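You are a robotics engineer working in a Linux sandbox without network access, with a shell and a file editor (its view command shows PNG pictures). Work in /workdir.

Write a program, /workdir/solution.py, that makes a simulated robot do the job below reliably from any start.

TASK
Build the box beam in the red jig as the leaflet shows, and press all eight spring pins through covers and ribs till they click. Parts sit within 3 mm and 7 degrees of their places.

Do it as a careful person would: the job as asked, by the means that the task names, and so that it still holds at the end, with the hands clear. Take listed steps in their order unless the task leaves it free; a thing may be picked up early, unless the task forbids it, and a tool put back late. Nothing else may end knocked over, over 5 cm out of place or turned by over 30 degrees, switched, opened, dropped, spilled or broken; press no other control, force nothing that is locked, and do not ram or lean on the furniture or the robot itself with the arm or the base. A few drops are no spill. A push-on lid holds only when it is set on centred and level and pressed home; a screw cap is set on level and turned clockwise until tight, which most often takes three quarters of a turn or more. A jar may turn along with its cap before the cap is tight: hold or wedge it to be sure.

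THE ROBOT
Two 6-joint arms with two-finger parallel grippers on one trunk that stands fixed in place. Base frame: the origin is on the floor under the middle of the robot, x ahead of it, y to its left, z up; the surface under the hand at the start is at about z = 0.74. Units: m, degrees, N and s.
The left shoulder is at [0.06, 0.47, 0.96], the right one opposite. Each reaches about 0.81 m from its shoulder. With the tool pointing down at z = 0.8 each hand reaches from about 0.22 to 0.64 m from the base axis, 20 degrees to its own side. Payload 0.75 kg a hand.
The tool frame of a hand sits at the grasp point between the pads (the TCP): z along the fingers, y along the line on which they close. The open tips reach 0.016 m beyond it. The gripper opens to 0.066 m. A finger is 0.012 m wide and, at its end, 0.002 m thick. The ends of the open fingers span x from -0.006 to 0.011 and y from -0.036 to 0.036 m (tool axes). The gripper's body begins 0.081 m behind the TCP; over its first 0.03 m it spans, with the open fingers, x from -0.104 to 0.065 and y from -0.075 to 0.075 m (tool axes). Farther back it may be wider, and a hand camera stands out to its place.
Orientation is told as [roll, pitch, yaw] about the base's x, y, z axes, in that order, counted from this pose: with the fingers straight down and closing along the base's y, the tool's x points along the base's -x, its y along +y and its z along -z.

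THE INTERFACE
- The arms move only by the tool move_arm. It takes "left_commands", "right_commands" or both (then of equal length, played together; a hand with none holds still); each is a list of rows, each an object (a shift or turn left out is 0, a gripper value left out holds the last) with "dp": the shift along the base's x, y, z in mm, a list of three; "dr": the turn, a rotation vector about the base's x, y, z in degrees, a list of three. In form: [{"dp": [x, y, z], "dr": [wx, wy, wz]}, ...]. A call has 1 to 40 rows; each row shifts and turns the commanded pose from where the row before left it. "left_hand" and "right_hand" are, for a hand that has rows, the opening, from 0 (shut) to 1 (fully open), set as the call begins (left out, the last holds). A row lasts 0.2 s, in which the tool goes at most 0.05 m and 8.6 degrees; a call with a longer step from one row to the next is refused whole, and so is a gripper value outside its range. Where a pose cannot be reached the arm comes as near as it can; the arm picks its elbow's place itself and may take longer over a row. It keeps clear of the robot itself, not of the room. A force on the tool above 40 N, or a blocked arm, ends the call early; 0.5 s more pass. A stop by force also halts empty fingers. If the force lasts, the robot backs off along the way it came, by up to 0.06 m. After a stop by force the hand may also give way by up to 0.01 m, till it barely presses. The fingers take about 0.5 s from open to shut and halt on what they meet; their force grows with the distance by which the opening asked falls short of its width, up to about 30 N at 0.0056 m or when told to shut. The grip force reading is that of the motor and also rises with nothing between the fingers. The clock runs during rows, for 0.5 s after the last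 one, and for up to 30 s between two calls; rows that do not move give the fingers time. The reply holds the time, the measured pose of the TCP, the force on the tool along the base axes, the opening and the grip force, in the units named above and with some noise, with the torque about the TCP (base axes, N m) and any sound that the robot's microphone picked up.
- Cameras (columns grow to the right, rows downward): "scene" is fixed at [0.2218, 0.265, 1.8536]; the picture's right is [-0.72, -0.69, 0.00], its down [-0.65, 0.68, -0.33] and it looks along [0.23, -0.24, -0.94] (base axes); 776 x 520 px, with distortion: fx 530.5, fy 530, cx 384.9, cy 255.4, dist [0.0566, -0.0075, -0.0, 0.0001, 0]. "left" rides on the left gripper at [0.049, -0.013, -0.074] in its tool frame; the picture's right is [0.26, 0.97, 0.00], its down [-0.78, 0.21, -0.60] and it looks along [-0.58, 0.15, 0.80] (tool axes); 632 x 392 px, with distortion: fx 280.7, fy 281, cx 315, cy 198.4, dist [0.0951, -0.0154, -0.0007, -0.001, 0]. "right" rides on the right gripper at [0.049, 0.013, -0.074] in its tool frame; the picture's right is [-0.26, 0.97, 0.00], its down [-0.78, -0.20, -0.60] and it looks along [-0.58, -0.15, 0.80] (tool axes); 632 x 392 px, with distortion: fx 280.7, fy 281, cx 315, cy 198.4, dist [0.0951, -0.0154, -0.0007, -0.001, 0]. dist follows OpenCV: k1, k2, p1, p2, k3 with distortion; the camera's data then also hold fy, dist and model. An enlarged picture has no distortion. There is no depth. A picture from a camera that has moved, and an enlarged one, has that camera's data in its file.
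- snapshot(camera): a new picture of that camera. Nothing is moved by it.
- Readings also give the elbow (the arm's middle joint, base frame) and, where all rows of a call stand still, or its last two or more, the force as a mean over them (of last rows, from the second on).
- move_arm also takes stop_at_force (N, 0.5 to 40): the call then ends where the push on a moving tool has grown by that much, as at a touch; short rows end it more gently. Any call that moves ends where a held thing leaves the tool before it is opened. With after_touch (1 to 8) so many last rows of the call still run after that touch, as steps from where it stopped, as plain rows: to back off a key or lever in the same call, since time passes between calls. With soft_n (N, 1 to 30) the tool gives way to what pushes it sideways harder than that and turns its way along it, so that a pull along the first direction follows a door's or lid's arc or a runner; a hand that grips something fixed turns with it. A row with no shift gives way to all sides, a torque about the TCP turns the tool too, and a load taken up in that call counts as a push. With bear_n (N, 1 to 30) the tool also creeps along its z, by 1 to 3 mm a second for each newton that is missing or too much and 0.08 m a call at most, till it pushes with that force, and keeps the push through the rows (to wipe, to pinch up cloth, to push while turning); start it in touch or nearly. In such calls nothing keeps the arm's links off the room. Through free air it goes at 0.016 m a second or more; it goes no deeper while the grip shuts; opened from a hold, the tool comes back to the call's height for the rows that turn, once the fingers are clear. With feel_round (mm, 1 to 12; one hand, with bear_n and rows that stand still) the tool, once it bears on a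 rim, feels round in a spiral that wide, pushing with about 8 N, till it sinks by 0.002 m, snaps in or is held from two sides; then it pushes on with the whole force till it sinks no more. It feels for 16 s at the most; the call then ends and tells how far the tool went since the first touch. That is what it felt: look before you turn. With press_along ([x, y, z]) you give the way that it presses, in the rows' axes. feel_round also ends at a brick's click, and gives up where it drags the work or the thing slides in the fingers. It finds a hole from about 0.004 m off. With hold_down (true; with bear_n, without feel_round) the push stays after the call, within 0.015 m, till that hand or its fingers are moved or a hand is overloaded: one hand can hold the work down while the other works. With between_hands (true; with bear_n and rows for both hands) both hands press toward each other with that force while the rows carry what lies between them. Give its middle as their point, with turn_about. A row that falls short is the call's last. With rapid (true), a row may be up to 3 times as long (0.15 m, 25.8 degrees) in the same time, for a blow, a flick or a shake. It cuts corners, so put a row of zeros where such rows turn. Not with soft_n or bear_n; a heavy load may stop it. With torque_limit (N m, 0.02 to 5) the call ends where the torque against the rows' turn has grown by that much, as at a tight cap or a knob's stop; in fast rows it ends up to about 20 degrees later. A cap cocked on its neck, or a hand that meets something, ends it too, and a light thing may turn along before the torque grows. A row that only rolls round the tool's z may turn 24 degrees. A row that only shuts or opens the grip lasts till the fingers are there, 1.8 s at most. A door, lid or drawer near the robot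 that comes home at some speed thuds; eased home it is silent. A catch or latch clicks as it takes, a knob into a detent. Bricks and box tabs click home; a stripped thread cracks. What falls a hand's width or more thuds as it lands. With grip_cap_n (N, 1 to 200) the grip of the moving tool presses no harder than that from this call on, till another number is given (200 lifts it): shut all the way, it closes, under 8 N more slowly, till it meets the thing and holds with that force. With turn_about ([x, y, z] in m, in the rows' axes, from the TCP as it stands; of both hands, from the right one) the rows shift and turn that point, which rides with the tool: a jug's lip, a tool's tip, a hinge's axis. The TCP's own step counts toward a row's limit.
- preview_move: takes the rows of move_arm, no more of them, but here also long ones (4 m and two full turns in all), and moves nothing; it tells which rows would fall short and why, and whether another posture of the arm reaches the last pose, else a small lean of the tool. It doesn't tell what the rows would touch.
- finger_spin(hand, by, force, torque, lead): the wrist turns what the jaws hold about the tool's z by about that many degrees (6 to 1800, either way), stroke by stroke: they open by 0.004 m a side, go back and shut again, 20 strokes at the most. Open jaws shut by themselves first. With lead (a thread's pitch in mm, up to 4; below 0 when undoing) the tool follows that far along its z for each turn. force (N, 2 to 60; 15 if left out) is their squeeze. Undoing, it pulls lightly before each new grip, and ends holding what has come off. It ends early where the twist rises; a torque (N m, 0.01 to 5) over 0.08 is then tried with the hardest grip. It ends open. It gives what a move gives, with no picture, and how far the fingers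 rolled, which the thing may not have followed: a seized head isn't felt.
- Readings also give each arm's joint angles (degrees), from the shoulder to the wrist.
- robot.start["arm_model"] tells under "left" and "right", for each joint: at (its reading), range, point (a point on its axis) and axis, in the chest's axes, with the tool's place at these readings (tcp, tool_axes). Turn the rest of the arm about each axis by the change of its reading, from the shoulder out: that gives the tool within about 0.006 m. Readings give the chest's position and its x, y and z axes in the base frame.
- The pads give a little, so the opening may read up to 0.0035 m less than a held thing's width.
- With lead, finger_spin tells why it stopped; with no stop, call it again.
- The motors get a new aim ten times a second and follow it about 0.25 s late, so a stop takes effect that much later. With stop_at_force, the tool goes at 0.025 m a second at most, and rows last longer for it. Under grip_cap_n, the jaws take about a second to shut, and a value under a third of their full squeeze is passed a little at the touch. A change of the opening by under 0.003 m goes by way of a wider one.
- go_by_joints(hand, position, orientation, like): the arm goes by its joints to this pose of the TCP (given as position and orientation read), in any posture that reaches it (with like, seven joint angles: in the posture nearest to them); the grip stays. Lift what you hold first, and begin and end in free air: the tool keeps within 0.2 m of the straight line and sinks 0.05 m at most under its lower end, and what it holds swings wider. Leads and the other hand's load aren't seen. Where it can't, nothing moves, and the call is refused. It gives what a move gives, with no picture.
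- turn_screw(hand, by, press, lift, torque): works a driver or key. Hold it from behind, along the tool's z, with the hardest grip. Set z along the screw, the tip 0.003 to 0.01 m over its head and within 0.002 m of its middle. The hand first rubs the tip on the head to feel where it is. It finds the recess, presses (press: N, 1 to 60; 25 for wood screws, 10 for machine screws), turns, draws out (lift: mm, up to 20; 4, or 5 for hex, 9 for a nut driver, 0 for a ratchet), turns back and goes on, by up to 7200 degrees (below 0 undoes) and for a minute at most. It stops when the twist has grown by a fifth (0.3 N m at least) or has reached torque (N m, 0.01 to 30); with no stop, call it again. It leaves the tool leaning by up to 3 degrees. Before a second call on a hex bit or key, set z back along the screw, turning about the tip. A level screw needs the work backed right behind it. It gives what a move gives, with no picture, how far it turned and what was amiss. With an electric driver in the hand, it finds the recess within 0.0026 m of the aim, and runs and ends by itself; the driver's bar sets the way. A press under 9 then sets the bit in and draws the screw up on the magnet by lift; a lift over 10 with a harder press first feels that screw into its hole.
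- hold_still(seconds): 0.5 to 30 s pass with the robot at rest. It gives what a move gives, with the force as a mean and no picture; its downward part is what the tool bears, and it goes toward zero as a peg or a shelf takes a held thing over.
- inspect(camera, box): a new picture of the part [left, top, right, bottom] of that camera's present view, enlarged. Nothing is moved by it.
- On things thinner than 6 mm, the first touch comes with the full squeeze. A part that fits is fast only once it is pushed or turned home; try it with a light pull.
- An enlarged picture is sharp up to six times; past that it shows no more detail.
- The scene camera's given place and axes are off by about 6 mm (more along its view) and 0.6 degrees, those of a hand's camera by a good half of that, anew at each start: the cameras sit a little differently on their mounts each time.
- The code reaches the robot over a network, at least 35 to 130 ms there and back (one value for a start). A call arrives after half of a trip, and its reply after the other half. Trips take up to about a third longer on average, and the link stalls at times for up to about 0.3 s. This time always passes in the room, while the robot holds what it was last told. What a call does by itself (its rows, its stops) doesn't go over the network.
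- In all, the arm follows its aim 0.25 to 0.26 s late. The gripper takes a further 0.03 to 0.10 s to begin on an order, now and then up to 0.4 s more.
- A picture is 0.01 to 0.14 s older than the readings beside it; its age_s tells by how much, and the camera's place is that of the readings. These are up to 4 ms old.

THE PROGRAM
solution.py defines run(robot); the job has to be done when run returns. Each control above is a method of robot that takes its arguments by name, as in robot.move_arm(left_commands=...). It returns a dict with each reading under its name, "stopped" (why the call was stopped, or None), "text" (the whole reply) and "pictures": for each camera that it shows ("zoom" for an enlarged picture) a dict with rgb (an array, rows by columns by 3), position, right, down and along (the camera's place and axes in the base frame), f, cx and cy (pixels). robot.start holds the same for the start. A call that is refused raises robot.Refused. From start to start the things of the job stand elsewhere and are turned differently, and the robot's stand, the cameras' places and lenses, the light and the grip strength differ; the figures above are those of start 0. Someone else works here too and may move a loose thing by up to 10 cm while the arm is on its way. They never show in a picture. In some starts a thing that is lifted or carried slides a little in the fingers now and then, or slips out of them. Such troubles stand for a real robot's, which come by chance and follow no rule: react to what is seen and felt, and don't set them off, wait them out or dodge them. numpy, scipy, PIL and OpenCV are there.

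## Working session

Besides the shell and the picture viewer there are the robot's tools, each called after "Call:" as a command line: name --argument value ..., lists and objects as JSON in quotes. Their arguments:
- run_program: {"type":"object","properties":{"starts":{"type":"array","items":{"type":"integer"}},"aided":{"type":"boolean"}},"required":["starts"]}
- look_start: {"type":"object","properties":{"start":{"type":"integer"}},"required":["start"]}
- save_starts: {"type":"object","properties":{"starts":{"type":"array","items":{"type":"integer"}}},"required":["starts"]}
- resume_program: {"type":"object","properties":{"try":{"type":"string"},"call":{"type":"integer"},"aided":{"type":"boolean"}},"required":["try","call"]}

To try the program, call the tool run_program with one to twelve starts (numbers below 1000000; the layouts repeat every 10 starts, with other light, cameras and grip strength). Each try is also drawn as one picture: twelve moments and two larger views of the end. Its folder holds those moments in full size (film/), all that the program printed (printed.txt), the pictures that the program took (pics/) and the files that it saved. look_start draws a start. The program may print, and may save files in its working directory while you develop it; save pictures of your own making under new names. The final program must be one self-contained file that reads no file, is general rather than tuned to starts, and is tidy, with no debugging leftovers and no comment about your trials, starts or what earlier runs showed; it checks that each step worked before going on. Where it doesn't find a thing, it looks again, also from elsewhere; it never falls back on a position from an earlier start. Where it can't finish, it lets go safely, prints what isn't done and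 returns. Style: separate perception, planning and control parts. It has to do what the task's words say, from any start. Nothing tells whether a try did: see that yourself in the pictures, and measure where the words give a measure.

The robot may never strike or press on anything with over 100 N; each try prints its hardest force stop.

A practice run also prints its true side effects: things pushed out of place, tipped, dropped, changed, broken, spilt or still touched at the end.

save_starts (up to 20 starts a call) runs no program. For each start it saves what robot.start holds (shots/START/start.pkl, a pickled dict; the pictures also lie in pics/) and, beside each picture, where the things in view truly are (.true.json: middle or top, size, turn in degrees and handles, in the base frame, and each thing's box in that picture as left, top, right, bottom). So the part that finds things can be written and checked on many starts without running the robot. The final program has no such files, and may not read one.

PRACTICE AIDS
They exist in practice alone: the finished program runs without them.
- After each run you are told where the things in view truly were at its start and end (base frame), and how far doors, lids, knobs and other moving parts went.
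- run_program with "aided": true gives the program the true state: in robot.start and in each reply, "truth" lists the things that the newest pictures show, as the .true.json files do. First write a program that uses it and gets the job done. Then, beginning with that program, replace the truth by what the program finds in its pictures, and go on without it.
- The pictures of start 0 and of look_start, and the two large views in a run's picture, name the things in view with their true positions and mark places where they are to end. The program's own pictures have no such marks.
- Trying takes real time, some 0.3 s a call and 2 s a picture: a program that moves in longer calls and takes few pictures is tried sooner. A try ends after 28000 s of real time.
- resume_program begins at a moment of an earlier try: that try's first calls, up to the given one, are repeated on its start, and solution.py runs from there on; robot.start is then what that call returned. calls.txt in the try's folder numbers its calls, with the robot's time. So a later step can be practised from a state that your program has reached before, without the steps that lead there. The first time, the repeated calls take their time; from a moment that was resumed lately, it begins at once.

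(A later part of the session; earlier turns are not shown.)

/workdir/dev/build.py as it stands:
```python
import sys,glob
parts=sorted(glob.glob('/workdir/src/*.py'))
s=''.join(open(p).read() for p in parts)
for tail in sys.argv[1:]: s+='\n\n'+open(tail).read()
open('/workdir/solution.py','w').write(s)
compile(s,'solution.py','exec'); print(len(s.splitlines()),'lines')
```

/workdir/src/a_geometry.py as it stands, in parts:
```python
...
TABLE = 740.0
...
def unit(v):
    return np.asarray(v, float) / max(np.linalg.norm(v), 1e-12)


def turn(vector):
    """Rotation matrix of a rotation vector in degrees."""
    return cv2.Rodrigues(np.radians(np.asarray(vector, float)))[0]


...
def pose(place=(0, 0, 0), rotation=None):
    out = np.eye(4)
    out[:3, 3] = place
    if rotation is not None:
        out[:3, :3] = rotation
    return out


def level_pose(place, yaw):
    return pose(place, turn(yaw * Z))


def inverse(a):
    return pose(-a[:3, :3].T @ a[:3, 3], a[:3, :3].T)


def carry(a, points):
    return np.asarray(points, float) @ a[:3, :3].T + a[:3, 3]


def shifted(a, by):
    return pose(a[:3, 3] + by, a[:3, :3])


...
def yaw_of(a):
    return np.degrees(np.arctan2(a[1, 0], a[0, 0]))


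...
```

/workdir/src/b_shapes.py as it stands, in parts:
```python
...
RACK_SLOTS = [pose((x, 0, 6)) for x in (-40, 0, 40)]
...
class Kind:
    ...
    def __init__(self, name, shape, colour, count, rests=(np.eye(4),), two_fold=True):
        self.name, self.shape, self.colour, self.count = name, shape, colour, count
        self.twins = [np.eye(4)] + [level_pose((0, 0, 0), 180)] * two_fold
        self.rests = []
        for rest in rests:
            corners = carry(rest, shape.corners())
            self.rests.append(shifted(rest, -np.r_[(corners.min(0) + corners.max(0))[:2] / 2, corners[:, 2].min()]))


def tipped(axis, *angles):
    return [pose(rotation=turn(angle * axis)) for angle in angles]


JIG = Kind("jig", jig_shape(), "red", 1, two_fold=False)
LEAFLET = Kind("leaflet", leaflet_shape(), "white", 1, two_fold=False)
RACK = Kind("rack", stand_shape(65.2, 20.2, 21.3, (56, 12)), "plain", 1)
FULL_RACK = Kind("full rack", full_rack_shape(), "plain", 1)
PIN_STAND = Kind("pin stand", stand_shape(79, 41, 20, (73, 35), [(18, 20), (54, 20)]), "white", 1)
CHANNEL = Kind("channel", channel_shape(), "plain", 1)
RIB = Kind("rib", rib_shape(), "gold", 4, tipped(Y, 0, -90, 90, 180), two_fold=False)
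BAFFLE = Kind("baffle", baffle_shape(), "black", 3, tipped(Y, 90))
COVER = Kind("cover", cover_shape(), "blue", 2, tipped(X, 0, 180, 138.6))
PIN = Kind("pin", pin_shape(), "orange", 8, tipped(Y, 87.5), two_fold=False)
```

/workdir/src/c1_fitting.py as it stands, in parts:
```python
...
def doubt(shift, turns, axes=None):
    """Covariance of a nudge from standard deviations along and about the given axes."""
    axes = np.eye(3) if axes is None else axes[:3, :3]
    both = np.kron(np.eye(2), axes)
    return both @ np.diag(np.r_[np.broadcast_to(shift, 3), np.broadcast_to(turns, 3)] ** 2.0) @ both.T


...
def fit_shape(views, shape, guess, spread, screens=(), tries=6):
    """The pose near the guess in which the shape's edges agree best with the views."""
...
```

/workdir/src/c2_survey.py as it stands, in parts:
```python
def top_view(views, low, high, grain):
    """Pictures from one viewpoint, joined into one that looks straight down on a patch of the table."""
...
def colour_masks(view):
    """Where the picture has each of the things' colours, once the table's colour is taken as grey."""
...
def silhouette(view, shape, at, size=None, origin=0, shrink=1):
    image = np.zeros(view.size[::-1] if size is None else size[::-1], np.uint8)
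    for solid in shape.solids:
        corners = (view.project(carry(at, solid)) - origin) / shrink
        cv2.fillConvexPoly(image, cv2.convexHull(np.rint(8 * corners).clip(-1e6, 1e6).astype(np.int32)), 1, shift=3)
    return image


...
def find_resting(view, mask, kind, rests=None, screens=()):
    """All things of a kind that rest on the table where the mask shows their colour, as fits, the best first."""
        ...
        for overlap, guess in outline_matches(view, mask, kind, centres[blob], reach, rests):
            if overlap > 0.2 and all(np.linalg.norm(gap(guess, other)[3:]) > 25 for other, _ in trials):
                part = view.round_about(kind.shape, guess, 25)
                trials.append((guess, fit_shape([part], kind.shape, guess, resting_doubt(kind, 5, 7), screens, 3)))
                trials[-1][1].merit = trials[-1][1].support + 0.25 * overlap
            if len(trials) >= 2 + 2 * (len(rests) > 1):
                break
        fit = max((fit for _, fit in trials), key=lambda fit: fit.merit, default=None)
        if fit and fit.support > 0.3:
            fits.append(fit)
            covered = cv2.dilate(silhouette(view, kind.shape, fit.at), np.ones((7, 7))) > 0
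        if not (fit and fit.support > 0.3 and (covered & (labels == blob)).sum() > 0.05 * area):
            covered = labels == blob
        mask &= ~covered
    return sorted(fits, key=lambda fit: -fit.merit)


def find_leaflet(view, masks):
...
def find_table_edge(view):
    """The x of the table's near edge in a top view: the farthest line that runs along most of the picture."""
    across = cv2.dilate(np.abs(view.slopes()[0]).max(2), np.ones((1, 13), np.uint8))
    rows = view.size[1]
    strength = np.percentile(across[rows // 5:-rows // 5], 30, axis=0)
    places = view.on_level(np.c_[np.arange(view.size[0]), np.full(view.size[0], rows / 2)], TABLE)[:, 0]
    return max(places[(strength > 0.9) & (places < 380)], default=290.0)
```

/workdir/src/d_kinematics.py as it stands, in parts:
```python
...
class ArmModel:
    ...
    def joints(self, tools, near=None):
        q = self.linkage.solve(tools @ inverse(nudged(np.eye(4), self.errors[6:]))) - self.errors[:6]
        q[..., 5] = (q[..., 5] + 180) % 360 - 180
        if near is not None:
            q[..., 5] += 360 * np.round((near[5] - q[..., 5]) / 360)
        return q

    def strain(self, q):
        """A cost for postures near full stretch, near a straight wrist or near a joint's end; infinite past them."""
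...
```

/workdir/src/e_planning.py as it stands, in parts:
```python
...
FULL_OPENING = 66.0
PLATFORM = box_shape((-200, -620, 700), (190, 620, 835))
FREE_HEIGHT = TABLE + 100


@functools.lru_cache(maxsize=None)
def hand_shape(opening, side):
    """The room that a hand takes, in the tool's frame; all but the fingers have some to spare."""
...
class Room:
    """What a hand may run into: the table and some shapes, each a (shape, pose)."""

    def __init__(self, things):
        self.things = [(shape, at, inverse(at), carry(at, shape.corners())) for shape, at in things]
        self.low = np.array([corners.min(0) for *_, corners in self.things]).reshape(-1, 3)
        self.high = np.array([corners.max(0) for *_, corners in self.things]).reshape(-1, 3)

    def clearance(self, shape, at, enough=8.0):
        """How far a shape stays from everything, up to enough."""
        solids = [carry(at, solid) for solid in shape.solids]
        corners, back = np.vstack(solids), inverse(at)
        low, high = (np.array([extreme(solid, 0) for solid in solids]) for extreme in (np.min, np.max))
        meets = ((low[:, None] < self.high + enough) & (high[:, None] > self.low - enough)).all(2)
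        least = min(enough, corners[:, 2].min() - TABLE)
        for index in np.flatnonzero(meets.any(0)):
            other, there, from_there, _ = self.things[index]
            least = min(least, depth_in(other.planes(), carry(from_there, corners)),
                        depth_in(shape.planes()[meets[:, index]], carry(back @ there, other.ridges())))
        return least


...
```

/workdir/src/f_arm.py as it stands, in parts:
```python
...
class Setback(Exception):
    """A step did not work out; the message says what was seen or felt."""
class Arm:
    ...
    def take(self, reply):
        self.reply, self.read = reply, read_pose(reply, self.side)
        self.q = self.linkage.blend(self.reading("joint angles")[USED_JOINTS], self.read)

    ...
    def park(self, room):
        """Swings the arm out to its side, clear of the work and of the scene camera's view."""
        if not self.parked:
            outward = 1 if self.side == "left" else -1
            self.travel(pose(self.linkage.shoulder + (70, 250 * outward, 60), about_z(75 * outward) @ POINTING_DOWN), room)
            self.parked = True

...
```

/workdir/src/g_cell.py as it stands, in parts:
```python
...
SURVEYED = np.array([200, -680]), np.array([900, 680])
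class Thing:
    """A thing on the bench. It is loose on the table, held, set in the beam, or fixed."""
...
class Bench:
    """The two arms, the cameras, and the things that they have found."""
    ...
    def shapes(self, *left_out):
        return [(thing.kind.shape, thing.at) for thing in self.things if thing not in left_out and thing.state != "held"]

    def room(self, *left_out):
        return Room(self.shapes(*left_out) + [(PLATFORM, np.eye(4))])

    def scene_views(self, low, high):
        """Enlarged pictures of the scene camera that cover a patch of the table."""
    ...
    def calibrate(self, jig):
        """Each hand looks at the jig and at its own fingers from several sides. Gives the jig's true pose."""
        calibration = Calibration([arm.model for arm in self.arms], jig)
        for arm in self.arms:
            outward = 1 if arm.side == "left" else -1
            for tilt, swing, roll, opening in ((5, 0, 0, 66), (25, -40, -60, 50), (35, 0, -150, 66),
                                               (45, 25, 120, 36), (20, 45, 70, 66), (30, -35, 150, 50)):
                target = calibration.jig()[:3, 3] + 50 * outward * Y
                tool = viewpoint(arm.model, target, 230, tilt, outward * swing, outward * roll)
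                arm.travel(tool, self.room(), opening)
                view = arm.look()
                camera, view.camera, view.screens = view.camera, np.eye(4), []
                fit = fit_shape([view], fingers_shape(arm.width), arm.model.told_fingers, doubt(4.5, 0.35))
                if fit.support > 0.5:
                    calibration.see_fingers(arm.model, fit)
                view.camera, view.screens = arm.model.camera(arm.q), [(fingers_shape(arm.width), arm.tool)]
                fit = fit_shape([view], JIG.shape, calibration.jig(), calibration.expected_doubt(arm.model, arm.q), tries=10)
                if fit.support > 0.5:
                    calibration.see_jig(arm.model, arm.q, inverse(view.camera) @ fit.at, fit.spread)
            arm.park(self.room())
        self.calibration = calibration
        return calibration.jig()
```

```bash
cd /workdir; python3 - <<'E'
p='/workdir/src/e_planning.py'; s=open(p).read()
s=s.replace('''"""What a hand may run into: the table and some shapes, each a (shape, pose)."""''','''"""What a hand may run into above the table: some shapes, each a (shape, pose)."""''')
s=s.replace("least = min(enough, corners[:, 2].min() - TABLE)","least = enough")
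s=s.replace("FREE_HEIGHT = TABLE + 100\n","FREE_HEIGHT = TABLE + 100\nHOVER = 35.0\n")
s+='''

class Grasp:
    """A pinch of a part: the tool's pose in the part's frame, and the width between the pads."""

    def __init__(self, point, closing, toward, flip, depth, width, cost):
        across = np.cross(flip * closing, toward)
        self.point, self.width, self.cost = np.array(point, float), width, cost
        self.tool = pose(self.point + (depth - 16) * toward - 2.5 * across, np.c_[across, flip * closing, toward])


def fan(points, closing, up, tilts, width, depth):
    """Pinches at some (point, cost), from above and tilted about the closing line, with the camera on either side."""
    return [Grasp(point, closing, -turn(tilt * closing) @ up, flip, depth(np.radians(abs(tilt))), width, cost)
            for point, cost in points for tilt in tilts for flip in (1, -1)]


def down_to(floor):
    """How far the fingers may pass the pinched point if their lowest corner is to stay above a floor this far below."""
    return lambda tilt: min((floor - 5.5 * np.sin(tilt)) / np.cos(tilt), 8.0)


TILTS = (0, 15, -15, 25, -25, 33, -33, 40, -40, 46, -46, 52, -52, 58, -58)
GRASPS = {
    CHANNEL: fan([((x, 0, 30), (x / 18) ** 2) for x in (0, 12, -12, 25, -25, 38, -38)], Y, Z, TILTS, 54, down_to(12)),
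    RIB: fan([((0, y, 34), (y / 14) ** 2) for y in (0, 8, -8, 15, -15)], X, Z, TILTS, 18, down_to(9)),
    BAFFLE: fan([((0, y, z), (y / 25) ** 2 + (z < 55) * 0.2) for y in (0, 10, -10, 19, -19) for z in (57, 46)],
                X, Z, TILTS, 2, down_to(8)),
    COVER: fan([((x, 0, 11), (x / 28) ** 2) for x in (0, 15, -15, 30, -30, 45, -45)], Y, Z, TILTS, 15, down_to(7)),
    PIN: fan([((0, 0, 29), 0), ((0, 0, 23), 0.3)], Y, -X, TILTS, 12, down_to(5.4)),
}


class Reach:
    """What each grasp of a part costs one arm at each of some poses. Crowding is looked into only when asked."""

    def __init__(self, model, kind, poses, room, spares, rise=HOVER):
        self.model, self.kind, self.poses, self.room, self.spares = model, kind, np.array(poses), room, spares
        self.grasps = GRASPS[kind]
        self.tools = self.poses[:, None] @ np.array([grasp.tool for grasp in self.grasps])
        lifted = self.tools.copy()
        lifted[..., 2, 3] += rise
        self.cost = (model.strain(model.joints(self.tools)) + model.strain(model.joints(lifted))) / 2
        corners = hand_shape(self.grasps[0].width, model.side).corners()
        self.cost[(self.tools[..., 2, :3] @ corners.T).min(-1) + self.tools[..., 2, 3] < TABLE + 0.3] = np.inf
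        self.openings = {}

    def check(self, place, index):
        """Adds the cost of crowding and picks the opening; tells whether that had been done before."""
        if (place, index) in self.openings:
            return True
        own, tool, choices = Room([(self.kind.shape, self.poses[place])]), self.tools[place, index], []
        for rank, spare in enumerate(self.spares):
            opening = min(self.grasps[index].width + spare, FULL_OPENING)
            hand, least = hand_shape(opening, self.model.side), 5.0
            for rise in (0, 10, 24):
                least = min(least, self.room.clearance(hand, shifted(tool, rise * Z), 5.0))
                if least < 0.2 or own.clearance(hand, shifted(tool, rise * Z), 1.0) < 0.8:
                    break
            else:
                choices.append((0.3 * rank + ((5 - least) / 3) ** 2, opening))
                if least >= 5:
                    break
        crowding, self.openings[place, index] = min(choices, default=(np.inf, None))
        self.cost[place, index] += crowding
        return False


class Move:
    """One carry of a part: an arm, its grasp and opening, where the part goes, and who takes it there, if anyone."""

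    def __init__(self, cost, source, index, destination, final=False, taker=None):
        self.cost, self.side, self.grasp = cost, source.model.side, source.grasps[index]
        self.opening, self.destination, self.final, self.taker = source.openings[0, index], destination, final, taker


def direct_move(source, goal):
    own = np.array([grasp.cost for grasp in source.grasps])
    while True:
        total = source.cost + goal.cost + own
        place, index = np.unravel_index(total.argmin(), total.shape)
        if not np.isfinite(total[place, index]):
            return None
        if source.check(0, index) and goal.check(place, index):
            return Move(total[place, index], source, index, goal.poses[place], final=True)


def staged_move(source, put, take, goal, spot_costs, limit):
    """Sets the part down where an arm can take it again in a grasp that suits the goal."""
    own = np.array([grasp.cost for grasp in source.grasps])
    for _ in range(1500):
        first, second = source.cost + put.cost + own / 2, take.cost + goal.cost.min(0) + own
        total = first.min(1) + second.min(1) + spot_costs
        spot = total.argmin()
        if not total[spot] < limit:
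            break
        one, two = first[spot].argmin(), second[spot].argmin()
        if (source.check(0, one) and goal.check(goal.cost[:, two].argmin(), two)
                and put.check(spot, one) and take.check(spot, two)):
            return Move(total[spot], source, one, put.poses[spot])
    return None


def handed_move(source, give, take, goal, limit):
    """Holds the part out so that the other hand can take it in a grasp that suits the goal."""
    own = np.array([grasp.cost for grasp in source.grasps])
    in_part = np.array([grasp.tool for grasp in source.grasps])
    meeting = np.full((len(own), len(own)), np.inf)
    for giving, taking in zip(give.cost, take.cost):
        meeting = np.minimum(meeting, giving[:, None] + taking)
    meeting[in_part[:, :3, 2] @ in_part[:, :3, 2].T > 0.3] = np.inf
    tried = set()
    for _ in range(3000):
        total = meeting + (source.cost[0] + own / 2)[:, None] + goal.cost.min(0) + own
        one, two = np.unravel_index(total.argmin(), total.shape)
        if not total[one, two] < limit:
            break
        if not (source.check(0, one) and goal.check(goal.cost[:, two].argmin(), two)):
            continue
        spot = (give.cost[:, one] + take.cost[:, two]).argmin()
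        opening = min(source.grasps[two].width + 14, FULL_OPENING)
        if (one, two) in tried:
            take.openings[0, two] = opening
            taker = Move(0, take, two, goal.poses[goal.cost[:, two].argmin()], final=True)
            return Move(total[one, two], source, one, give.poses[spot], taker=taker)
        giver = Room([(hand_shape(opening, give.model.side), give.tools[spot, one])])
        hand = hand_shape(opening, take.model.side)
        least = min(giver.clearance(hand, shifted(take.tools[spot, two], rise * Z), 12) for rise in (0, 15, -15, 35, -35))
        meeting[one, two] += ((12 - least) / 6) ** 2 if least > 5 else np.inf
        tried.add((one, two))
    return None


def table_spots(kind, room, table_edge):
    """Poses in which a part can be set down on free table between the arms, and a cost for being near other things."""
    radius = np.linalg.norm(carry(kind.rests[0], kind.shape.corners())[:, :2], axis=1).max()
    places = np.array([(x, y) for x in np.arange(table_edge + radius + 15, 520, 22) for y in range(-330, 331, 22)])
    free = np.full(len(places), 200.0)
    for *_, corners in room.things[:-1]:
        outline = cv2.convexHull(corners[:, :2].astype(np.float32))
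        free = np.minimum(free, [-cv2.pointPolygonTest(outline, tuple(place), True) for place in places])
    costs = (np.maximum(radius + 45 - free, 0) / 30) ** 2 + (places[:, 0] < table_edge + radius + 30) * 0.2
    chosen = []
    for k in np.argsort(costs + np.abs(places[:, 1]) / 400):
        if free[k] > 0.7 * radius + 12 and all(np.linalg.norm(places[k] - places[j]) > 30 for j in chosen):
            chosen.append(k)
    spots = [(level_pose((*places[k], TABLE), yaw) @ kind.rests[0], costs[k])
             for k in chosen[:36] for yaw in range(0, 360 // len(kind.twins), 18)]
    spots = [spot for spot in spots if room.clearance(kind.shape, spot[0], 10) >= 10]
    return [at for at, _ in spots], np.array([cost for _, cost in spots])


def plan_move(models, kind, at, goals, rise, room, table_edge):
    """The first carry on the cheapest way that takes a part from its pose to one of the goals; None if there is none."""
    sources = [Reach(model, kind, [at], room, (20, 12, 7)) for model in models]
    ends = [Reach(model, kind, goals, room, (4,), rise) for model in models]
    moves = [move for move in map(direct_move, sources, ends) if move]
    pairs = [(a, b) for a in range(2) for b in range(2)
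             if np.isfinite(sources[a].cost).any() and np.isfinite(ends[b].cost).any()]

    def limit():
        return min([move.cost - 2.5 * move.final for move in moves], default=60)

    if limit() > 0.3 and kind is BAFFLE:
        held = [pose((x, y, 890), turn(yaw * Z)) for x in (330, 400) for y in (-60, 0, 60) for yaw in range(0, 360, 30)]
        air = [Reach(model, kind, held, Room([]), (14,)) for model in models]
        for a, b in pairs:
            moves += filter(None, [a != b and handed_move(sources[a], air[a], air[b], ends[b], limit())])
    elif limit() > 0.3:
        spots, costs = table_spots(kind, room, table_edge)
        table = [Reach(model, kind, spots, room, (20,)) for model in models] if spots else []
        for a, b in pairs * bool(spots):
            moves += filter(None, [staged_move(sources[a], table[a], table[b], ends[b], costs, limit())])
    return min(moves, key=lambda move: move.cost - 2.5 * move.final, default=None)
'''
open(p,'w').write(s)

p='/workdir/src/c2_survey.py'; s=open(p).read()
s=s.replace('''        if fit and fit.support > 0.3:
            fits.append(fit)
            covered''','''        if fit and fit.support > 0.3:
            fits.append(fit)
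            covered''')
s=s.replace('''    return sorted(fits, key=lambda fit: -fit.merit)
''','''    fits.sort(key=lambda fit: -fit.merit)
    return [fit for k, fit in enumerate(fits) if not any(kind.overlap(fit.at, other.at) for other in fits[:k])]
''')
open(p,'w').write(s)

p='/workdir/src/b_shapes.py'; s=open(p).read()
s=s.replace('''corners[:, 2].min()]))
''','''corners[:, 2].min()]))
        self.centre = (shape.corners().min(0) + shape.corners().max(0)) / 2

    def middle(self, at):
        return carry(at, self.centre)

    def overlap(self, one, other):
        """Whether two poses are too near each other to belong to two things."""
        return np.linalg.norm(self.middle(one) - self.middle(other)) < 0.8 * np.ptp(self.shape.corners(), axis=0).min() + 1
''')
open(p,'w').write(s)

p='/workdir/src/g_cell.py'; s=open(p).read()
s=s.replace('''        self.calibration = calibration
''','')
s+='''
    def take_stock(self):
        """Finds the jig, calibrates arms and scene camera on it, and finds everything else."""
        for arm in self.arms:
            arm.park(self.room())
        views = self.scene_views(*SURVEYED)
        top = top_view(views, *SURVEYED, 0.8)
        masks = colour_masks(top)
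        self.add_leaflet(top, masks)
        fits = find_resting(top, masks["red"] & ~self.covered(top), JIG)
        if not fits:
            raise Setback("the jig is not to be seen")
        seen = fit_shape([top], JIG.shape, fits[0].at, doubt((8, 8, 12), (0.1, 0.1, 1))).at
        jig = self.calibrate(fits[0].at)
        self.scene.camera = shifted(self.scene.camera, (TABLE - seen[2, 3]) * Z)
        self.scene.camera = jig @ inverse(level_pose((*seen[:2, 3], TABLE), yaw_of(seen))) @ self.scene.camera
        for view in views:
            view.camera = self.scene.camera
        self.things = []
        self.first_survey(top_view(views, *SURVEYED, 0.8), jig)

    def add_leaflet(self, top, masks):
        leaflet = find_leaflet(top, masks)
        if leaflet is not None:
            self.things.append(Thing(LEAFLET, leaflet, "fixed"))

    def covered(self, view):
        """The pixels that known things take up, but for the jig, on which others may lie."""
        taken = np.zeros(view.seen.shape, bool)
        for thing in self.things:
            if thing.kind is not JIG and thing.state != "held":
                taken |= cv2.erode(silhouette(view, thing.kind.shape, thing.at), np.ones((3, 3))) > 0
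        return taken

    def first_survey(self, top, jig):
        masks = colour_masks(top)
        self.table_edge = find_table_edge(top)
        self.add_leaflet(top, masks)
        self.things.append(Thing(JIG, jig, "fixed"))
        for fit in find_resting(top, masks["white"] & ~self.covered(top), PIN_STAND)[:1]:
            self.things.append(Thing(PIN_STAND, fit.at, "fixed"))
        for fit in find_resting(top, masks["plain"] & ~self.covered(top), FULL_RACK)[:1]:
            self.things += [Thing(RACK, fit.at, "fixed")] + [Thing(BAFFLE, fit.at @ slot) for slot in RACK_SLOTS]
        for kind in (CHANNEL, RIB, COVER, PIN):
            fits = find_resting(top, masks[kind.colour] & ~self.covered(top), kind, kind.rests[:1], self.shapes())
            self.things += [Thing(kind, kind.tidy(fit.at)) for fit in fits[:kind.count]]
'''
open(p,'w').write(s)
p='/workdir/src/b_shapes.py'; s=open(p).read()
s=s.replace('''    def overlap(self''','''    def tidy(self, at):
        """A pin looks alike however it is rolled; it is given the roll that keeps its y axis level."""
        if not isinstance(self.shape, TurnedShape) or abs(at[2, 2]) > 0.98:
            return at
        level = unit(np.cross(Z, at[:3, 2]))
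        return pose(at[:3, 3], np.c_[np.cross(level, at[:3, 2]), level, at[:3, 2]])

    def overlap(self''')
open(p,'w').write(s)
E
cat > /tmp/t1.py <<'E'
import pickle,time,traceback
np.set_printoptions(precision=2,suppress=True,linewidth=170)
def run(robot):
    out={}
    fs=Bench.first_survey
    def f(self,top,jig):
        out.update(top=(top.rgb,top.f,top.middle,top.camera,top.seen),jig=jig); fs(self,top,jig)
    Bench.first_survey=f
    try:
        b=Bench(robot); b.take_stock()
        out.update(start={k:v for k,v in robot.start.items()},errors=[a.model.errors for a in b.arms],fingers=[a.model.fingers for a in b.arms])
        print(b.table_edge)
        for t in b.things: print(t.kind.name,t.kind.middle(t.at),'%.1f'%yaw_of(t.at))
    except Exception: traceback.print_exc(file=__import__('sys').stdout)
    finally: pickle.dump(out,open('log.pkl','wb')); print('\n'*3000)
E
python3 dev/build.py /tmp/t1.py
```

```text
1500 lines
```

Call:
run_program --starts '[0,1,2,3,4,5,6,7,8,9]' --aided true

```text
start 0: the program ran to its end; ended at 130 s after 47 calls; force stops 0; side effects: none; picture: runs/016_start0/film.png
truly, at the start (base frame, m): notched channel middle [0.418, 0.064, 0.763], turned -90.0 degrees; flanged rib middle [0.489, 0.151, 0.759], turned -4.0 degrees; flanged rib middle [0.442, 0.263, 0.759], turned -121.0 degrees; flanged rib middle [0.501, 0.557, 0.759], turned -164.0 degrees; flanged rib middle [0.336, 0.299, 0.759], turned 74.0 degrees; baffle plate middle [0.595, 0.43, 0.779], turned -90.0 degrees; baffle plate middle [0.595, 0.39, 0.779], turned -90.0 degrees; baffle plate middle [0.595, 0.35, 0.779], turned -90.0 degrees; hat cover middle [0.352, -0.183, 0.748], turned -13.0 degrees; hat cover middle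 [0.468, -0.162, 0.748], turned -97.0 degrees; spring pin middle [0.413, -0.269, 0.746], turned -16.0 degrees; spring pin middle [0.327, 0.208, 0.746], turned 57.0 degrees; spring pin middle [0.601, -0.31, 0.746], turned 121.0 degrees; spring pin middle [0.369, -0.1, 0.746], turned -81.0 degrees; spring pin middle [0.478, -0.28, 0.746], turned -67.0 degrees; spring pin middle [0.474, 0.043, 0.746], turned 170.0 degrees
truly, at the end (base frame, m): notched channel middle [0.418, 0.064, 0.763], turned -90.0 degrees; flanged rib middle [0.489, 0.151, 0.759], turned -4.0 degrees; flanged rib middle [0.442, 0.263, 0.759], turned -121.0 degrees; flanged rib middle [0.501, 0.557, 0.759], turned -164.0 degrees; flanged rib middle [0.336, 0.299, 0.759], turned 74.0 degrees; baffle plate middle [0.595, 0.43, 0.779], turned -90.0 degrees; baffle plate middle [0.595, 0.39, 0.779], turned -90.0 degrees; baffle plate middle [0.595, 0.35, 0.779], turned -90.0 degrees; hat cover middle [0.352, -0.183, 0.748], turned -13.0 degrees; hat cover middle [0.468, -0.162, 0.748], turned -97.0 degrees; spring pin middle [0.413, -0.269, 0.746], turned -16.0 degrees; spring pin middle [0.327, 0.208, 0.746], turned 57.0 degrees; spring pin middle [0.601, -0.31, 0.746], turned 121.0 degrees; spring pin middle [0.369, -0.1, 0.746], turned -81.0 degrees; spring pin middle [0.478, -0.28, 0.746], turned -67.0 degrees; spring pin middle [0.474, 0.043, 0.746], turned 170.0 degrees

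start 1: the program ran to its end; ended at 112 s after 49 calls; force stops 0; side effects: none; picture: runs/016_start1/film.png
truly, at the start (base frame, m): notched channel middle [0.409, 0.086, 0.763], turned 93.0 degrees; flanged rib middle [0.609, 0.102, 0.759], turned -9.0 degrees; flanged rib middle [0.663, 0.263, 0.759], turned -86.0 degrees; flanged rib middle [0.638, 0.185, 0.759], turned -18.0 degrees; flanged rib middle [0.389, 0.315, 0.759], turned -66.0 degrees; baffle plate middle [0.545, 0.33, 0.779], turned -90.0 degrees; baffle plate middle [0.545, 0.29, 0.779], turned -90.0 degrees; baffle plate middle [0.545, 0.25, 0.779], turned -90.0 degrees; hat cover middle [0.674, -0.314, 0.748], turned 42.0 degrees; hat cover middle [0.626, -0.079, 0.748], turned 102.0 degrees; spring pin middle [0.398, -0.255, 0.746], turned -31.0 degrees; spring pin middle [0.325, -0.301, 0.746], turned 120.0 degrees; spring pin middle [0.523, -0.183, 0.746], turned -101.0 degrees; spring pin middle [0.277, -0.172, 0.746], turned 118.0 degrees; spring pin middle [0.321, -0.018, 0.746], turned 91.0 degrees; spring pin middle [0.436, -0.108, 0.746], turned 10.0 degrees
truly, at the end (base frame, m): notched channel middle [0.409, 0.086, 0.763], turned 93.0 degrees; flanged rib middle [0.609, 0.102, 0.759], turned -9.0 degrees; flanged rib middle [0.663, 0.263, 0.759], turned -86.0 degrees; flanged rib middle [0.638, 0.185, 0.759], turned -18.0 degrees; flanged rib middle [0.389, 0.315, 0.759], turned -66.0 degrees; baffle plate middle [0.545, 0.33, 0.779], turned -90.0 degrees; baffle plate middle [0.545, 0.29, 0.779], turned -90.0 degrees; baffle plate middle [0.545, 0.25, 0.779], turned -90.0 degrees; hat cover middle [0.674, -0.314, 0.748], turned 42.0 degrees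; hat cover middle [0.626, -0.079, 0.748], turned 102.0 degrees; spring pin middle [0.398, -0.255, 0.746], turned -31.0 degrees; spring pin middle [0.325, -0.301, 0.746], turned 120.0 degrees; spring pin middle [0.523, -0.183, 0.746], turned -101.0 degrees; spring pin middle [0.277, -0.172, 0.746], turned 118.0 degrees; spring pin middle [0.321, -0.018, 0.746], turned 91.0 degrees; spring pin middle [0.436, -0.108, 0.746], turned 10.0 degrees

start 2: the program ran to its end; ended at 130 s after 49 calls; force stops 0; side effects: none; picture: runs/016_start2/film.png
truly, at the start (base frame, m): notched channel middle [0.361, 0.056, 0.763], turned -92.0 degrees; flanged rib middle [0.353, 0.348, 0.759], turned 74.0 degrees; flanged rib middle [0.272, 0.064, 0.759], turned -168.0 degrees; flanged rib middle [0.282, 0.24, 0.759], turned -38.0 degrees; flanged rib middle [0.409, 0.283, 0.759], turned 154.0 degrees; baffle plate middle [0.545, 0.28, 0.779], turned -90.0 degrees; baffle plate middle [0.545, 0.24, 0.779], turned -90.0 degrees; baffle plate middle [0.545, 0.2, 0.779], turned -90.0 degrees; hat cover middle [0.331, -0.393, 0.748], turned 42.0 degrees; hat cover middle [0.443, -0.352, 0.748], turned -96.0 degrees; spring pin middle [0.581, -0.224, 0.746], turned -110.0 degrees; spring pin middle [0.688, -0.272, 0.746], turned -158.0 degrees; spring pin middle [0.583, -0.359, 0.746], turned 164.0 degrees; spring pin middle [0.39, -0.145, 0.746], turned -93.0 degrees; spring pin middle [0.603, -0.076, 0.746], turned -159.0 degrees; spring pin middle [0.354, -0.239, 0.746], turned -173.0 degrees
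truly, at the end (base frame, m): notched channel middle [0.361, 0.056, 0.763], turned -92.0 degrees; flanged rib middle [0.353, 0.348, 0.759], turned 74.0 degrees; flanged rib middle [0.272, 0.064, 0.759], turned -168.0 degrees; flanged rib middle [0.282, 0.24, 0.759], turned -38.0 degrees; flanged rib middle [0.409, 0.283, 0.759], turned 154.0 degrees; baffle plate middle [0.545, 0.28, 0.779], turned -90.0 degrees; baffle plate middle [0.545, 0.24, 0.779], turned -90.0 degrees; baffle plate middle [0.545, 0.2, 0.779], turned -90.0 degrees; hat cover middle [0.331, -0.393, 0.748], turned 42.0 degrees; hat cover middle [0.443, -0.352, 0.748], turned -96.0 degrees; spring pin middle [0.581, -0.224, 0.746], turned -110.0 degrees; spring pin middle [0.688, -0.272, 0.746], turned -158.0 degrees; spring pin middle [0.583, -0.359, 0.746], turned 164.0 degrees; spring pin middle [0.39, -0.145, 0.746], turned -93.0 degrees; spring pin middle [0.603, -0.076, 0.746], turned -159.0 degrees; spring pin middle [0.354, -0.239, 0.746], turned -173.0 degrees

start 3: the program ran to its end; ended at 113 s after 43 calls; force stops 0; side effects: none; picture: runs/016_start3/film.png
truly, at the start (base frame, m): notched channel middle [0.371, 0.101, 0.763], turned -85.0 degrees; flanged rib middle [0.397, 0.305, 0.759], turned 89.0 degrees; flanged rib middle [0.673, 0.198, 0.759], turned 102.0 degrees; flanged rib middle [0.646, 0.109, 0.759], turned -174.0 degrees; flanged rib middle [0.646, 0.323, 0.759], turned 137.0 degrees; baffle plate middle [0.545, 0.33, 0.779], turned -90.0 degrees; baffle plate middle [0.545, 0.29, 0.779], turned -90.0 degrees; baffle plate middle [0.545, 0.25, 0.779], turned -90.0 degrees; hat cover middle [0.272, -0.063, 0.748], turned 104.0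 degrees; hat cover middle [0.42, -0.283, 0.748], turned -84.0 degrees; spring pin middle [0.749, -0.328, 0.746], turned 135.0 degrees; spring pin middle [0.292, -0.328, 0.746], turned -161.0 degrees; spring pin middle [0.325, -0.166, 0.746], turned 103.0 degrees; spring pin middle [0.332, -0.26, 0.746], turned -110.0 degrees; spring pin middle [0.41, -0.165, 0.746], turned -19.0 degrees; spring pin middle [0.626, -0.193, 0.746], turned -118.0 degrees
truly, at the end (base frame, m): notched channel middle [0.371, 0.101, 0.763], turned -85.0 degrees; flanged rib middle [0.397, 0.305, 0.759], turned 89.0 degrees; flanged rib middle [0.673, 0.198, 0.759], turned 102.0 degrees; flanged rib middle [0.646, 0.109, 0.759], turned -174.0 degrees; flanged rib middle [0.646, 0.323, 0.759], turned 137.0 degrees; baffle plate middle [0.545, 0.33, 0.779], turned -90.0 degrees; baffle plate middle [0.545, 0.29, 0.779], turned -90.0 degrees; baffle plate middle [0.545, 0.25, 0.779], turned -90.0 degrees; hat cover middle [0.272, -0.063, 0.748], turned 104.0 degrees; hat cover middle [0.42, -0.283, 0.748], turned -84.0 degrees; spring pin middle [0.749, -0.328, 0.746], turned 135.0 degrees; spring pin middle [0.292, -0.328, 0.746], turned -161.0 degrees; spring pin middle [0.332, -0.26, 0.746], turned -110.0 degrees; spring pin middle [0.41, -0.165, 0.746], turned -19.0 degrees; spring pin middle [0.626, -0.193, 0.746], turned -118.0 degrees; spring pin middle [0.411, -0.083, 0.746], turned 101.0 degrees

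start 4: the program ran to its end; ended at 130 s after 48 calls; force stops 0; side effects: none; picture: runs/016_start4/film.png
truly, at the start (base frame, m): notched channel middle [0.363, -0.03, 0.763], turned -90.0 degrees; flanged rib middle [0.487, 0.373, 0.759], turned -161.0 degrees; flanged rib middle [0.58, 0.161, 0.759], turned -80.0 degrees; flanged rib middle [0.346, 0.185, 0.759], turned -153.0 degrees; flanged rib middle [0.415, 0.194, 0.759], turned -79.0 degrees; baffle plate middle [0.545, 0.28, 0.779], turned -90.0 degrees; baffle plate middle [0.545, 0.24, 0.779], turned -90.0 degrees; baffle plate middle [0.545, 0.2, 0.779], turned -90.0 degrees; hat cover middle [0.283, -0.149, 0.748], turned 80.0 degrees; hat cover middle [0.426, -0.259, 0.748], turned 163.0 degrees; spring pin middle [0.661, -0.401, 0.746], turned -98.0 degrees; spring pin middle [0.423, -0.065, 0.746], turned 170.0 degrees; spring pin middle [0.507, -0.406, 0.746], turned -90.0 degrees; spring pin middle [0.274, -0.403, 0.746], turned -152.0 degrees; spring pin middle [0.438, -0.118, 0.75], turned -63.0 degrees; spring pin middle [0.435, -0.177, 0.746], turned -3.0 degrees
truly, at the end (base frame, m): notched channel middle [0.363, -0.03, 0.763], turned -90.0 degrees; flanged rib middle [0.487, 0.373, 0.759], turned -161.0 degrees; flanged rib middle [0.58, 0.161, 0.759], turned -80.0 degrees; flanged rib middle [0.346, 0.185, 0.759], turned -153.0 degrees; flanged rib middle [0.415, 0.194, 0.759], turned -79.0 degrees; baffle plate middle [0.545, 0.28, 0.779], turned -90.0 degrees; baffle plate middle [0.545, 0.24, 0.779], turned -90.0 degrees; baffle plate middle [0.545, 0.2, 0.779], turned -90.0 degrees; hat cover middle [0.283, -0.149, 0.748], turned 80.0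 degrees; hat cover middle [0.426, -0.259, 0.748], turned 163.0 degrees; spring pin middle [0.661, -0.401, 0.746], turned -98.0 degrees; spring pin middle [0.423, -0.065, 0.746], turned 170.0 degrees; spring pin middle [0.507, -0.406, 0.746], turned -90.0 degrees; spring pin middle [0.274, -0.403, 0.746], turned -152.0 degrees; spring pin middle [0.438, -0.118, 0.75], turned -63.0 degrees; spring pin middle [0.435, -0.177, 0.746], turned -3.0 degrees

start 5: the program ran to its end; ended at 126 s after 46 calls; force stops 0; side effects: none; picture: runs/016_start5/film.png
truly, at the start (base frame, m): notched channel middle [0.378, -0.001, 0.763], turned 94.0 degrees; flanged rib middle [0.364, 0.207, 0.759], turned -17.0 degrees; flanged rib middle [0.375, 0.382, 0.759], turned 89.0 degrees; flanged rib middle [0.458, 0.429, 0.759], turned -146.0 degrees; flanged rib middle [0.666, 0.227, 0.759], turned -126.0 degrees; baffle plate middle [0.545, 0.38, 0.779], turned -90.0 degrees; baffle plate middle [0.545, 0.34, 0.779], turned -90.0 degrees; baffle plate middle [0.545, 0.3, 0.779], turned -90.0 degrees; hat cover middle [0.36, -0.292, 0.748], turned 118.0 degrees; hat cover middle [0.493, -0.366, 0.748], turned -8.0 degrees; spring pin middle [0.627, -0.06, 0.746], turned -172.0 degrees; spring pin middle [0.625, 0.085, 0.746], turned -41.0 degrees; spring pin middle [0.27, 0.052, 0.746], turned 42.0 degrees; spring pin middle [0.407, -0.194, 0.746], turned 87.0 degrees; spring pin middle [0.673, -0.129, 0.746], turned 168.0 degrees; spring pin middle [0.442, -0.119, 0.746], turned -159.0 degrees
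truly, at the end (base frame, m): notched channel middle [0.378, -0.001, 0.763], turned 94.0 degrees; flanged rib middle [0.364, 0.207, 0.759], turned -17.0 degrees; flanged rib middle [0.375, 0.382, 0.759], turned 89.0 degrees; flanged rib middle [0.458, 0.429, 0.759], turned -146.0 degrees; flanged rib middle [0.666, 0.227, 0.759], turned -126.0 degrees; baffle plate middle [0.545, 0.38, 0.779], turned -90.0 degrees; baffle plate middle [0.545, 0.34, 0.779], turned -90.0 degrees; baffle plate middle [0.545, 0.3, 0.779], turned -90.0 degrees; hat cover middle [0.36, -0.292, 0.748], turned 118.0 degrees; hat cover middle [0.493, -0.366, 0.748], turned -8.0 degrees; spring pin middle [0.627, -0.06, 0.746], turned -172.0 degrees; spring pin middle [0.625, 0.085, 0.746], turned -41.0 degrees; spring pin middle [0.27, 0.052, 0.746], turned 42.0 degrees; spring pin middle [0.407, -0.194, 0.746], turned 87.0 degrees; spring pin middle [0.673, -0.129, 0.746], turned 168.0 degrees; spring pin middle [0.442, -0.119, 0.746], turned -159.0 degrees

start 6: the program ran to its end; ended at 129 s after 49 calls; force stops 0; side effects: none; picture: runs/016_start6/film.png
truly, at the start (base frame, m): notched channel middle [0.421, 0.097, 0.763], turned -91.0 degrees; flanged rib middle [0.328, 0.014, 0.759], turned -114.0 degrees; flanged rib middle [0.715, 0.336, 0.759], turned 87.0 degrees; flanged rib middle [0.454, 0.294, 0.759], turned 56.0 degrees; flanged rib middle [0.35, 0.309, 0.759], turned -123.0 degrees; baffle plate middle [0.595, 0.43, 0.779], turned -90.0 degrees; baffle plate middle [0.595, 0.39, 0.779], turned -90.0 degrees; baffle plate middle [0.595, 0.35, 0.779], turned -90.0 degrees; hat cover middle [0.362, -0.21, 0.748], turned 16.0 degrees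; hat cover middle [0.484, -0.269, 0.748], turned -75.0 degrees; spring pin middle [0.628, 0.052, 0.746], turned 158.0 degrees; spring pin middle [0.685, -0.289, 0.746], turned 38.0 degrees; spring pin middle [0.291, -0.113, 0.746], turned -73.0 degrees; spring pin middle [0.461, -0.149, 0.746], turned 20.0 degrees; spring pin middle [0.49, 0.089, 0.746], turned -167.0 degrees; spring pin middle [0.493, -0.092, 0.746], turned 72.0 degrees
truly, at the end (base frame, m): notched channel middle [0.421, 0.097, 0.763], turned -91.0 degrees; flanged rib middle [0.328, 0.014, 0.759], turned -114.0 degrees; flanged rib middle [0.715, 0.336, 0.759], turned 87.0 degrees; flanged rib middle [0.454, 0.294, 0.759], turned 56.0 degrees; flanged rib middle [0.35, 0.309, 0.759], turned -123.0 degrees; baffle plate middle [0.595, 0.43, 0.779], turned -90.0 degrees; baffle plate middle [0.595, 0.39, 0.779], turned -90.0 degrees; baffle plate middle [0.595, 0.35, 0.779], turned -90.0 degrees; hat cover middle [0.362, -0.21, 0.748], turned 16.0 degrees; hat cover middle [0.484, -0.269, 0.748], turned -75.0 degrees; spring pin middle [0.628, 0.052, 0.746], turned 158.0 degrees; spring pin middle [0.685, -0.289, 0.746], turned 38.0 degrees; spring pin middle [0.291, -0.113, 0.746], turned -73.0 degrees; spring pin middle [0.461, -0.149, 0.746], turned 20.0 degrees; spring pin middle [0.49, 0.089, 0.746], turned -167.0 degrees; spring pin middle [0.493, -0.092, 0.746], turned 72.0 degrees

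start 7: the program ran to its end; ended at 125 s after 44 calls; force stops 0; side effects: none; picture: runs/016_start7/film.png
truly, at the start (base frame, m): notched channel middle [0.375, -0.029, 0.763], turned -98.0 degrees; flanged rib middle [0.527, 0.137, 0.759], turned 7.0 degrees; flanged rib middle [0.565, 0.305, 0.759], turned -76.0 degrees; flanged rib middle [0.511, 0.253, 0.759], turned -78.0 degrees; flanged rib middle [0.431, 0.302, 0.759], turned -103.0 degrees; baffle plate middle [0.595, 0.23, 0.779], turned -90.0 degrees; baffle plate middle [0.595, 0.19, 0.779], turned -90.0 degrees; baffle plate middle [0.595, 0.15, 0.779], turned -90.0 degrees; hat cover middle [0.382, -0.383, 0.748], turned -84.0 degrees; hat cover middle [0.457, -0.34, 0.748], turned -86.0 degrees; spring pin middle [0.366, -0.258, 0.746], turned 22.0 degrees; spring pin middle [0.479, -0.065, 0.749], turned -92.0 degrees; spring pin middle [0.319, -0.203, 0.746], turned 7.0 degrees; spring pin middle [0.529, -0.278, 0.746], turned -114.0 degrees; spring pin middle [0.627, -0.214, 0.748], turned -85.0 degrees; spring pin middle [0.78, -0.43, 0.746], turned 29.0 degrees
truly, at the end (base frame, m): notched channel middle [0.375, -0.029, 0.763], turned -98.0 degrees; flanged rib middle [0.527, 0.137, 0.759], turned 7.0 degrees; flanged rib middle [0.565, 0.305, 0.759], turned -76.0 degrees; flanged rib middle [0.511, 0.253, 0.759], turned -78.0 degrees; flanged rib middle [0.431, 0.302, 0.759], turned -103.0 degrees; baffle plate middle [0.595, 0.23, 0.779], turned -90.0 degrees; baffle plate middle [0.595, 0.19, 0.779], turned -90.0 degrees; baffle plate middle [0.595, 0.15, 0.779], turned -90.0 degrees; hat cover middle [0.382, -0.383, 0.748], turned -84.0 degrees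; hat cover middle [0.457, -0.34, 0.748], turned -86.0 degrees; spring pin middle [0.366, -0.258, 0.746], turned 22.0 degrees; spring pin middle [0.479, -0.065, 0.749], turned -92.0 degrees; spring pin middle [0.319, -0.203, 0.746], turned 7.0 degrees; spring pin middle [0.529, -0.278, 0.746], turned -114.0 degrees; spring pin middle [0.627, -0.214, 0.748], turned -85.0 degrees; spring pin middle [0.78, -0.43, 0.746], turned 29.0 degrees

start 8: the program ran to its end; ended at 118 s after 47 calls; force stops 0; side effects: none; picture: runs/016_start8/film.png
truly, at the start (base frame, m): notched channel middle [0.386, 0.0, 0.763], turned -112.0 degrees; flanged rib middle [0.437, 0.316, 0.759], turned 82.0 degrees; flanged rib middle [0.655, 0.202, 0.759], turned -165.0 degrees; flanged rib middle [0.595, 0.433, 0.759], turned -33.0 degrees; flanged rib middle [0.424, 0.249, 0.759], turned 12.0 degrees; baffle plate middle [0.595, 0.33, 0.779], turned -90.0 degrees; baffle plate middle [0.595, 0.29, 0.779], turned -90.0 degrees; baffle plate middle [0.595, 0.25, 0.779], turned -90.0 degrees; hat cover middle [0.34, -0.399, 0.748], turned -93.0 degrees; hat cover middle [0.443, -0.237, 0.748], turned 2.0 degrees; spring pin middle [0.642, -0.052, 0.746], turned -118.0 degrees; spring pin middle [0.516, -0.159, 0.755], turned -3.0 degrees; spring pin middle [0.656, -0.125, 0.746], turned 134.0 degrees; spring pin middle [0.334, -0.28, 0.746], turned -144.0 degrees; spring pin middle [0.496, 0.074, 0.755], turned -82.0 degrees; spring pin middle [0.593, -0.422, 0.746], turned 92.0 degrees
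truly, at the end (base frame, m): notched channel middle [0.386, 0.0, 0.763], turned -112.0 degrees; flanged rib middle [0.437, 0.316, 0.759], turned 82.0 degrees; flanged rib middle [0.655, 0.202, 0.759], turned -165.0 degrees; flanged rib middle [0.595, 0.433, 0.759], turned -33.0 degrees; flanged rib middle [0.424, 0.249, 0.759], turned 12.0 degrees; baffle plate middle [0.595, 0.33, 0.779], turned -90.0 degrees; baffle plate middle [0.595, 0.29, 0.779], turned -90.0 degrees; baffle plate middle [0.595, 0.25, 0.779], turned -90.0 degrees; hat cover middle [0.34, -0.399, 0.748], turned -93.0 degrees; hat cover middle [0.443, -0.237, 0.748], turned 2.0 degrees; spring pin middle [0.642, -0.052, 0.746], turned -118.0 degrees; spring pin middle [0.516, -0.159, 0.755], turned -3.0 degrees; spring pin middle [0.656, -0.125, 0.746], turned 134.0 degrees; spring pin middle [0.334, -0.28, 0.746], turned -144.0 degrees; spring pin middle [0.496, 0.074, 0.755], turned -82.0 degrees; spring pin middle [0.593, -0.422, 0.746], turned 92.0 degrees

start 9: the program ran to its end; ended at 117 s after 45 calls; force stops 0; side effects: none; picture: runs/016_start9/film.png
truly, at the start (base frame, m): notched channel middle [0.43, 0.003, 0.763], turned -91.0 degrees; flanged rib middle [0.335, 0.25, 0.759], turned 172.0 degrees; flanged rib middle [0.551, 0.401, 0.759], turned 100.0 degrees; flanged rib middle [0.708, 0.134, 0.759], turned -164.0 degrees; flanged rib middle [0.438, 0.419, 0.759], turned 165.0 degrees; baffle plate middle [0.595, 0.33, 0.779], turned -90.0 degrees; baffle plate middle [0.595, 0.29, 0.779], turned -90.0 degrees; baffle plate middle [0.595, 0.25, 0.779], turned -90.0 degrees; hat cover middle [0.328, -0.219, 0.748], turned -91.0 degrees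; hat cover middle [0.438, -0.237, 0.748], turned 113.0 degrees; spring pin middle [0.65, -0.228, 0.746], turned 49.0 degrees; spring pin middle [0.679, -0.443, 0.746], turned -152.0 degrees; spring pin middle [0.356, -0.377, 0.746], turned -179.0 degrees; spring pin middle [0.648, -0.061, 0.746], turned 153.0 degrees; spring pin middle [0.432, -0.395, 0.746], turned -77.0 degrees; spring pin middle [0.346, 0.046, 0.746], turned -84.0 degrees
truly, at the end (base frame, m): notched channel middle [0.43, 0.003, 0.763], turned -91.0 degrees; flanged rib middle [0.335, 0.25, 0.759], turned 172.0 degrees; flanged rib middle [0.551, 0.401, 0.759], turned 100.0 degrees; flanged rib middle [0.708, 0.134, 0.759], turned -164.0 degrees; flanged rib middle [0.438, 0.419, 0.759], turned 165.0 degrees; baffle plate middle [0.595, 0.33, 0.779], turned -90.0 degrees; baffle plate middle [0.595, 0.29, 0.779], turned -90.0 degrees; baffle plate middle [0.595, 0.25, 0.779], turned -90.0 degrees; hat cover middle [0.328, -0.219, 0.748], turned -91.0 degrees; hat cover middle [0.438, -0.237, 0.748], turned 113.0 degrees; spring pin middle [0.65, -0.228, 0.746], turned 49.0 degrees; spring pin middle [0.679, -0.443, 0.746], turned -152.0 degrees; spring pin middle [0.356, -0.377, 0.746], turned -179.0 degrees; spring pin middle [0.648, -0.061, 0.746], turned 153.0 degrees; spring pin middle [0.432, -0.395, 0.746], turned -77.0 degrees; spring pin middle [0.346, 0.046, 0.746], turned -84.0 degrees
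```

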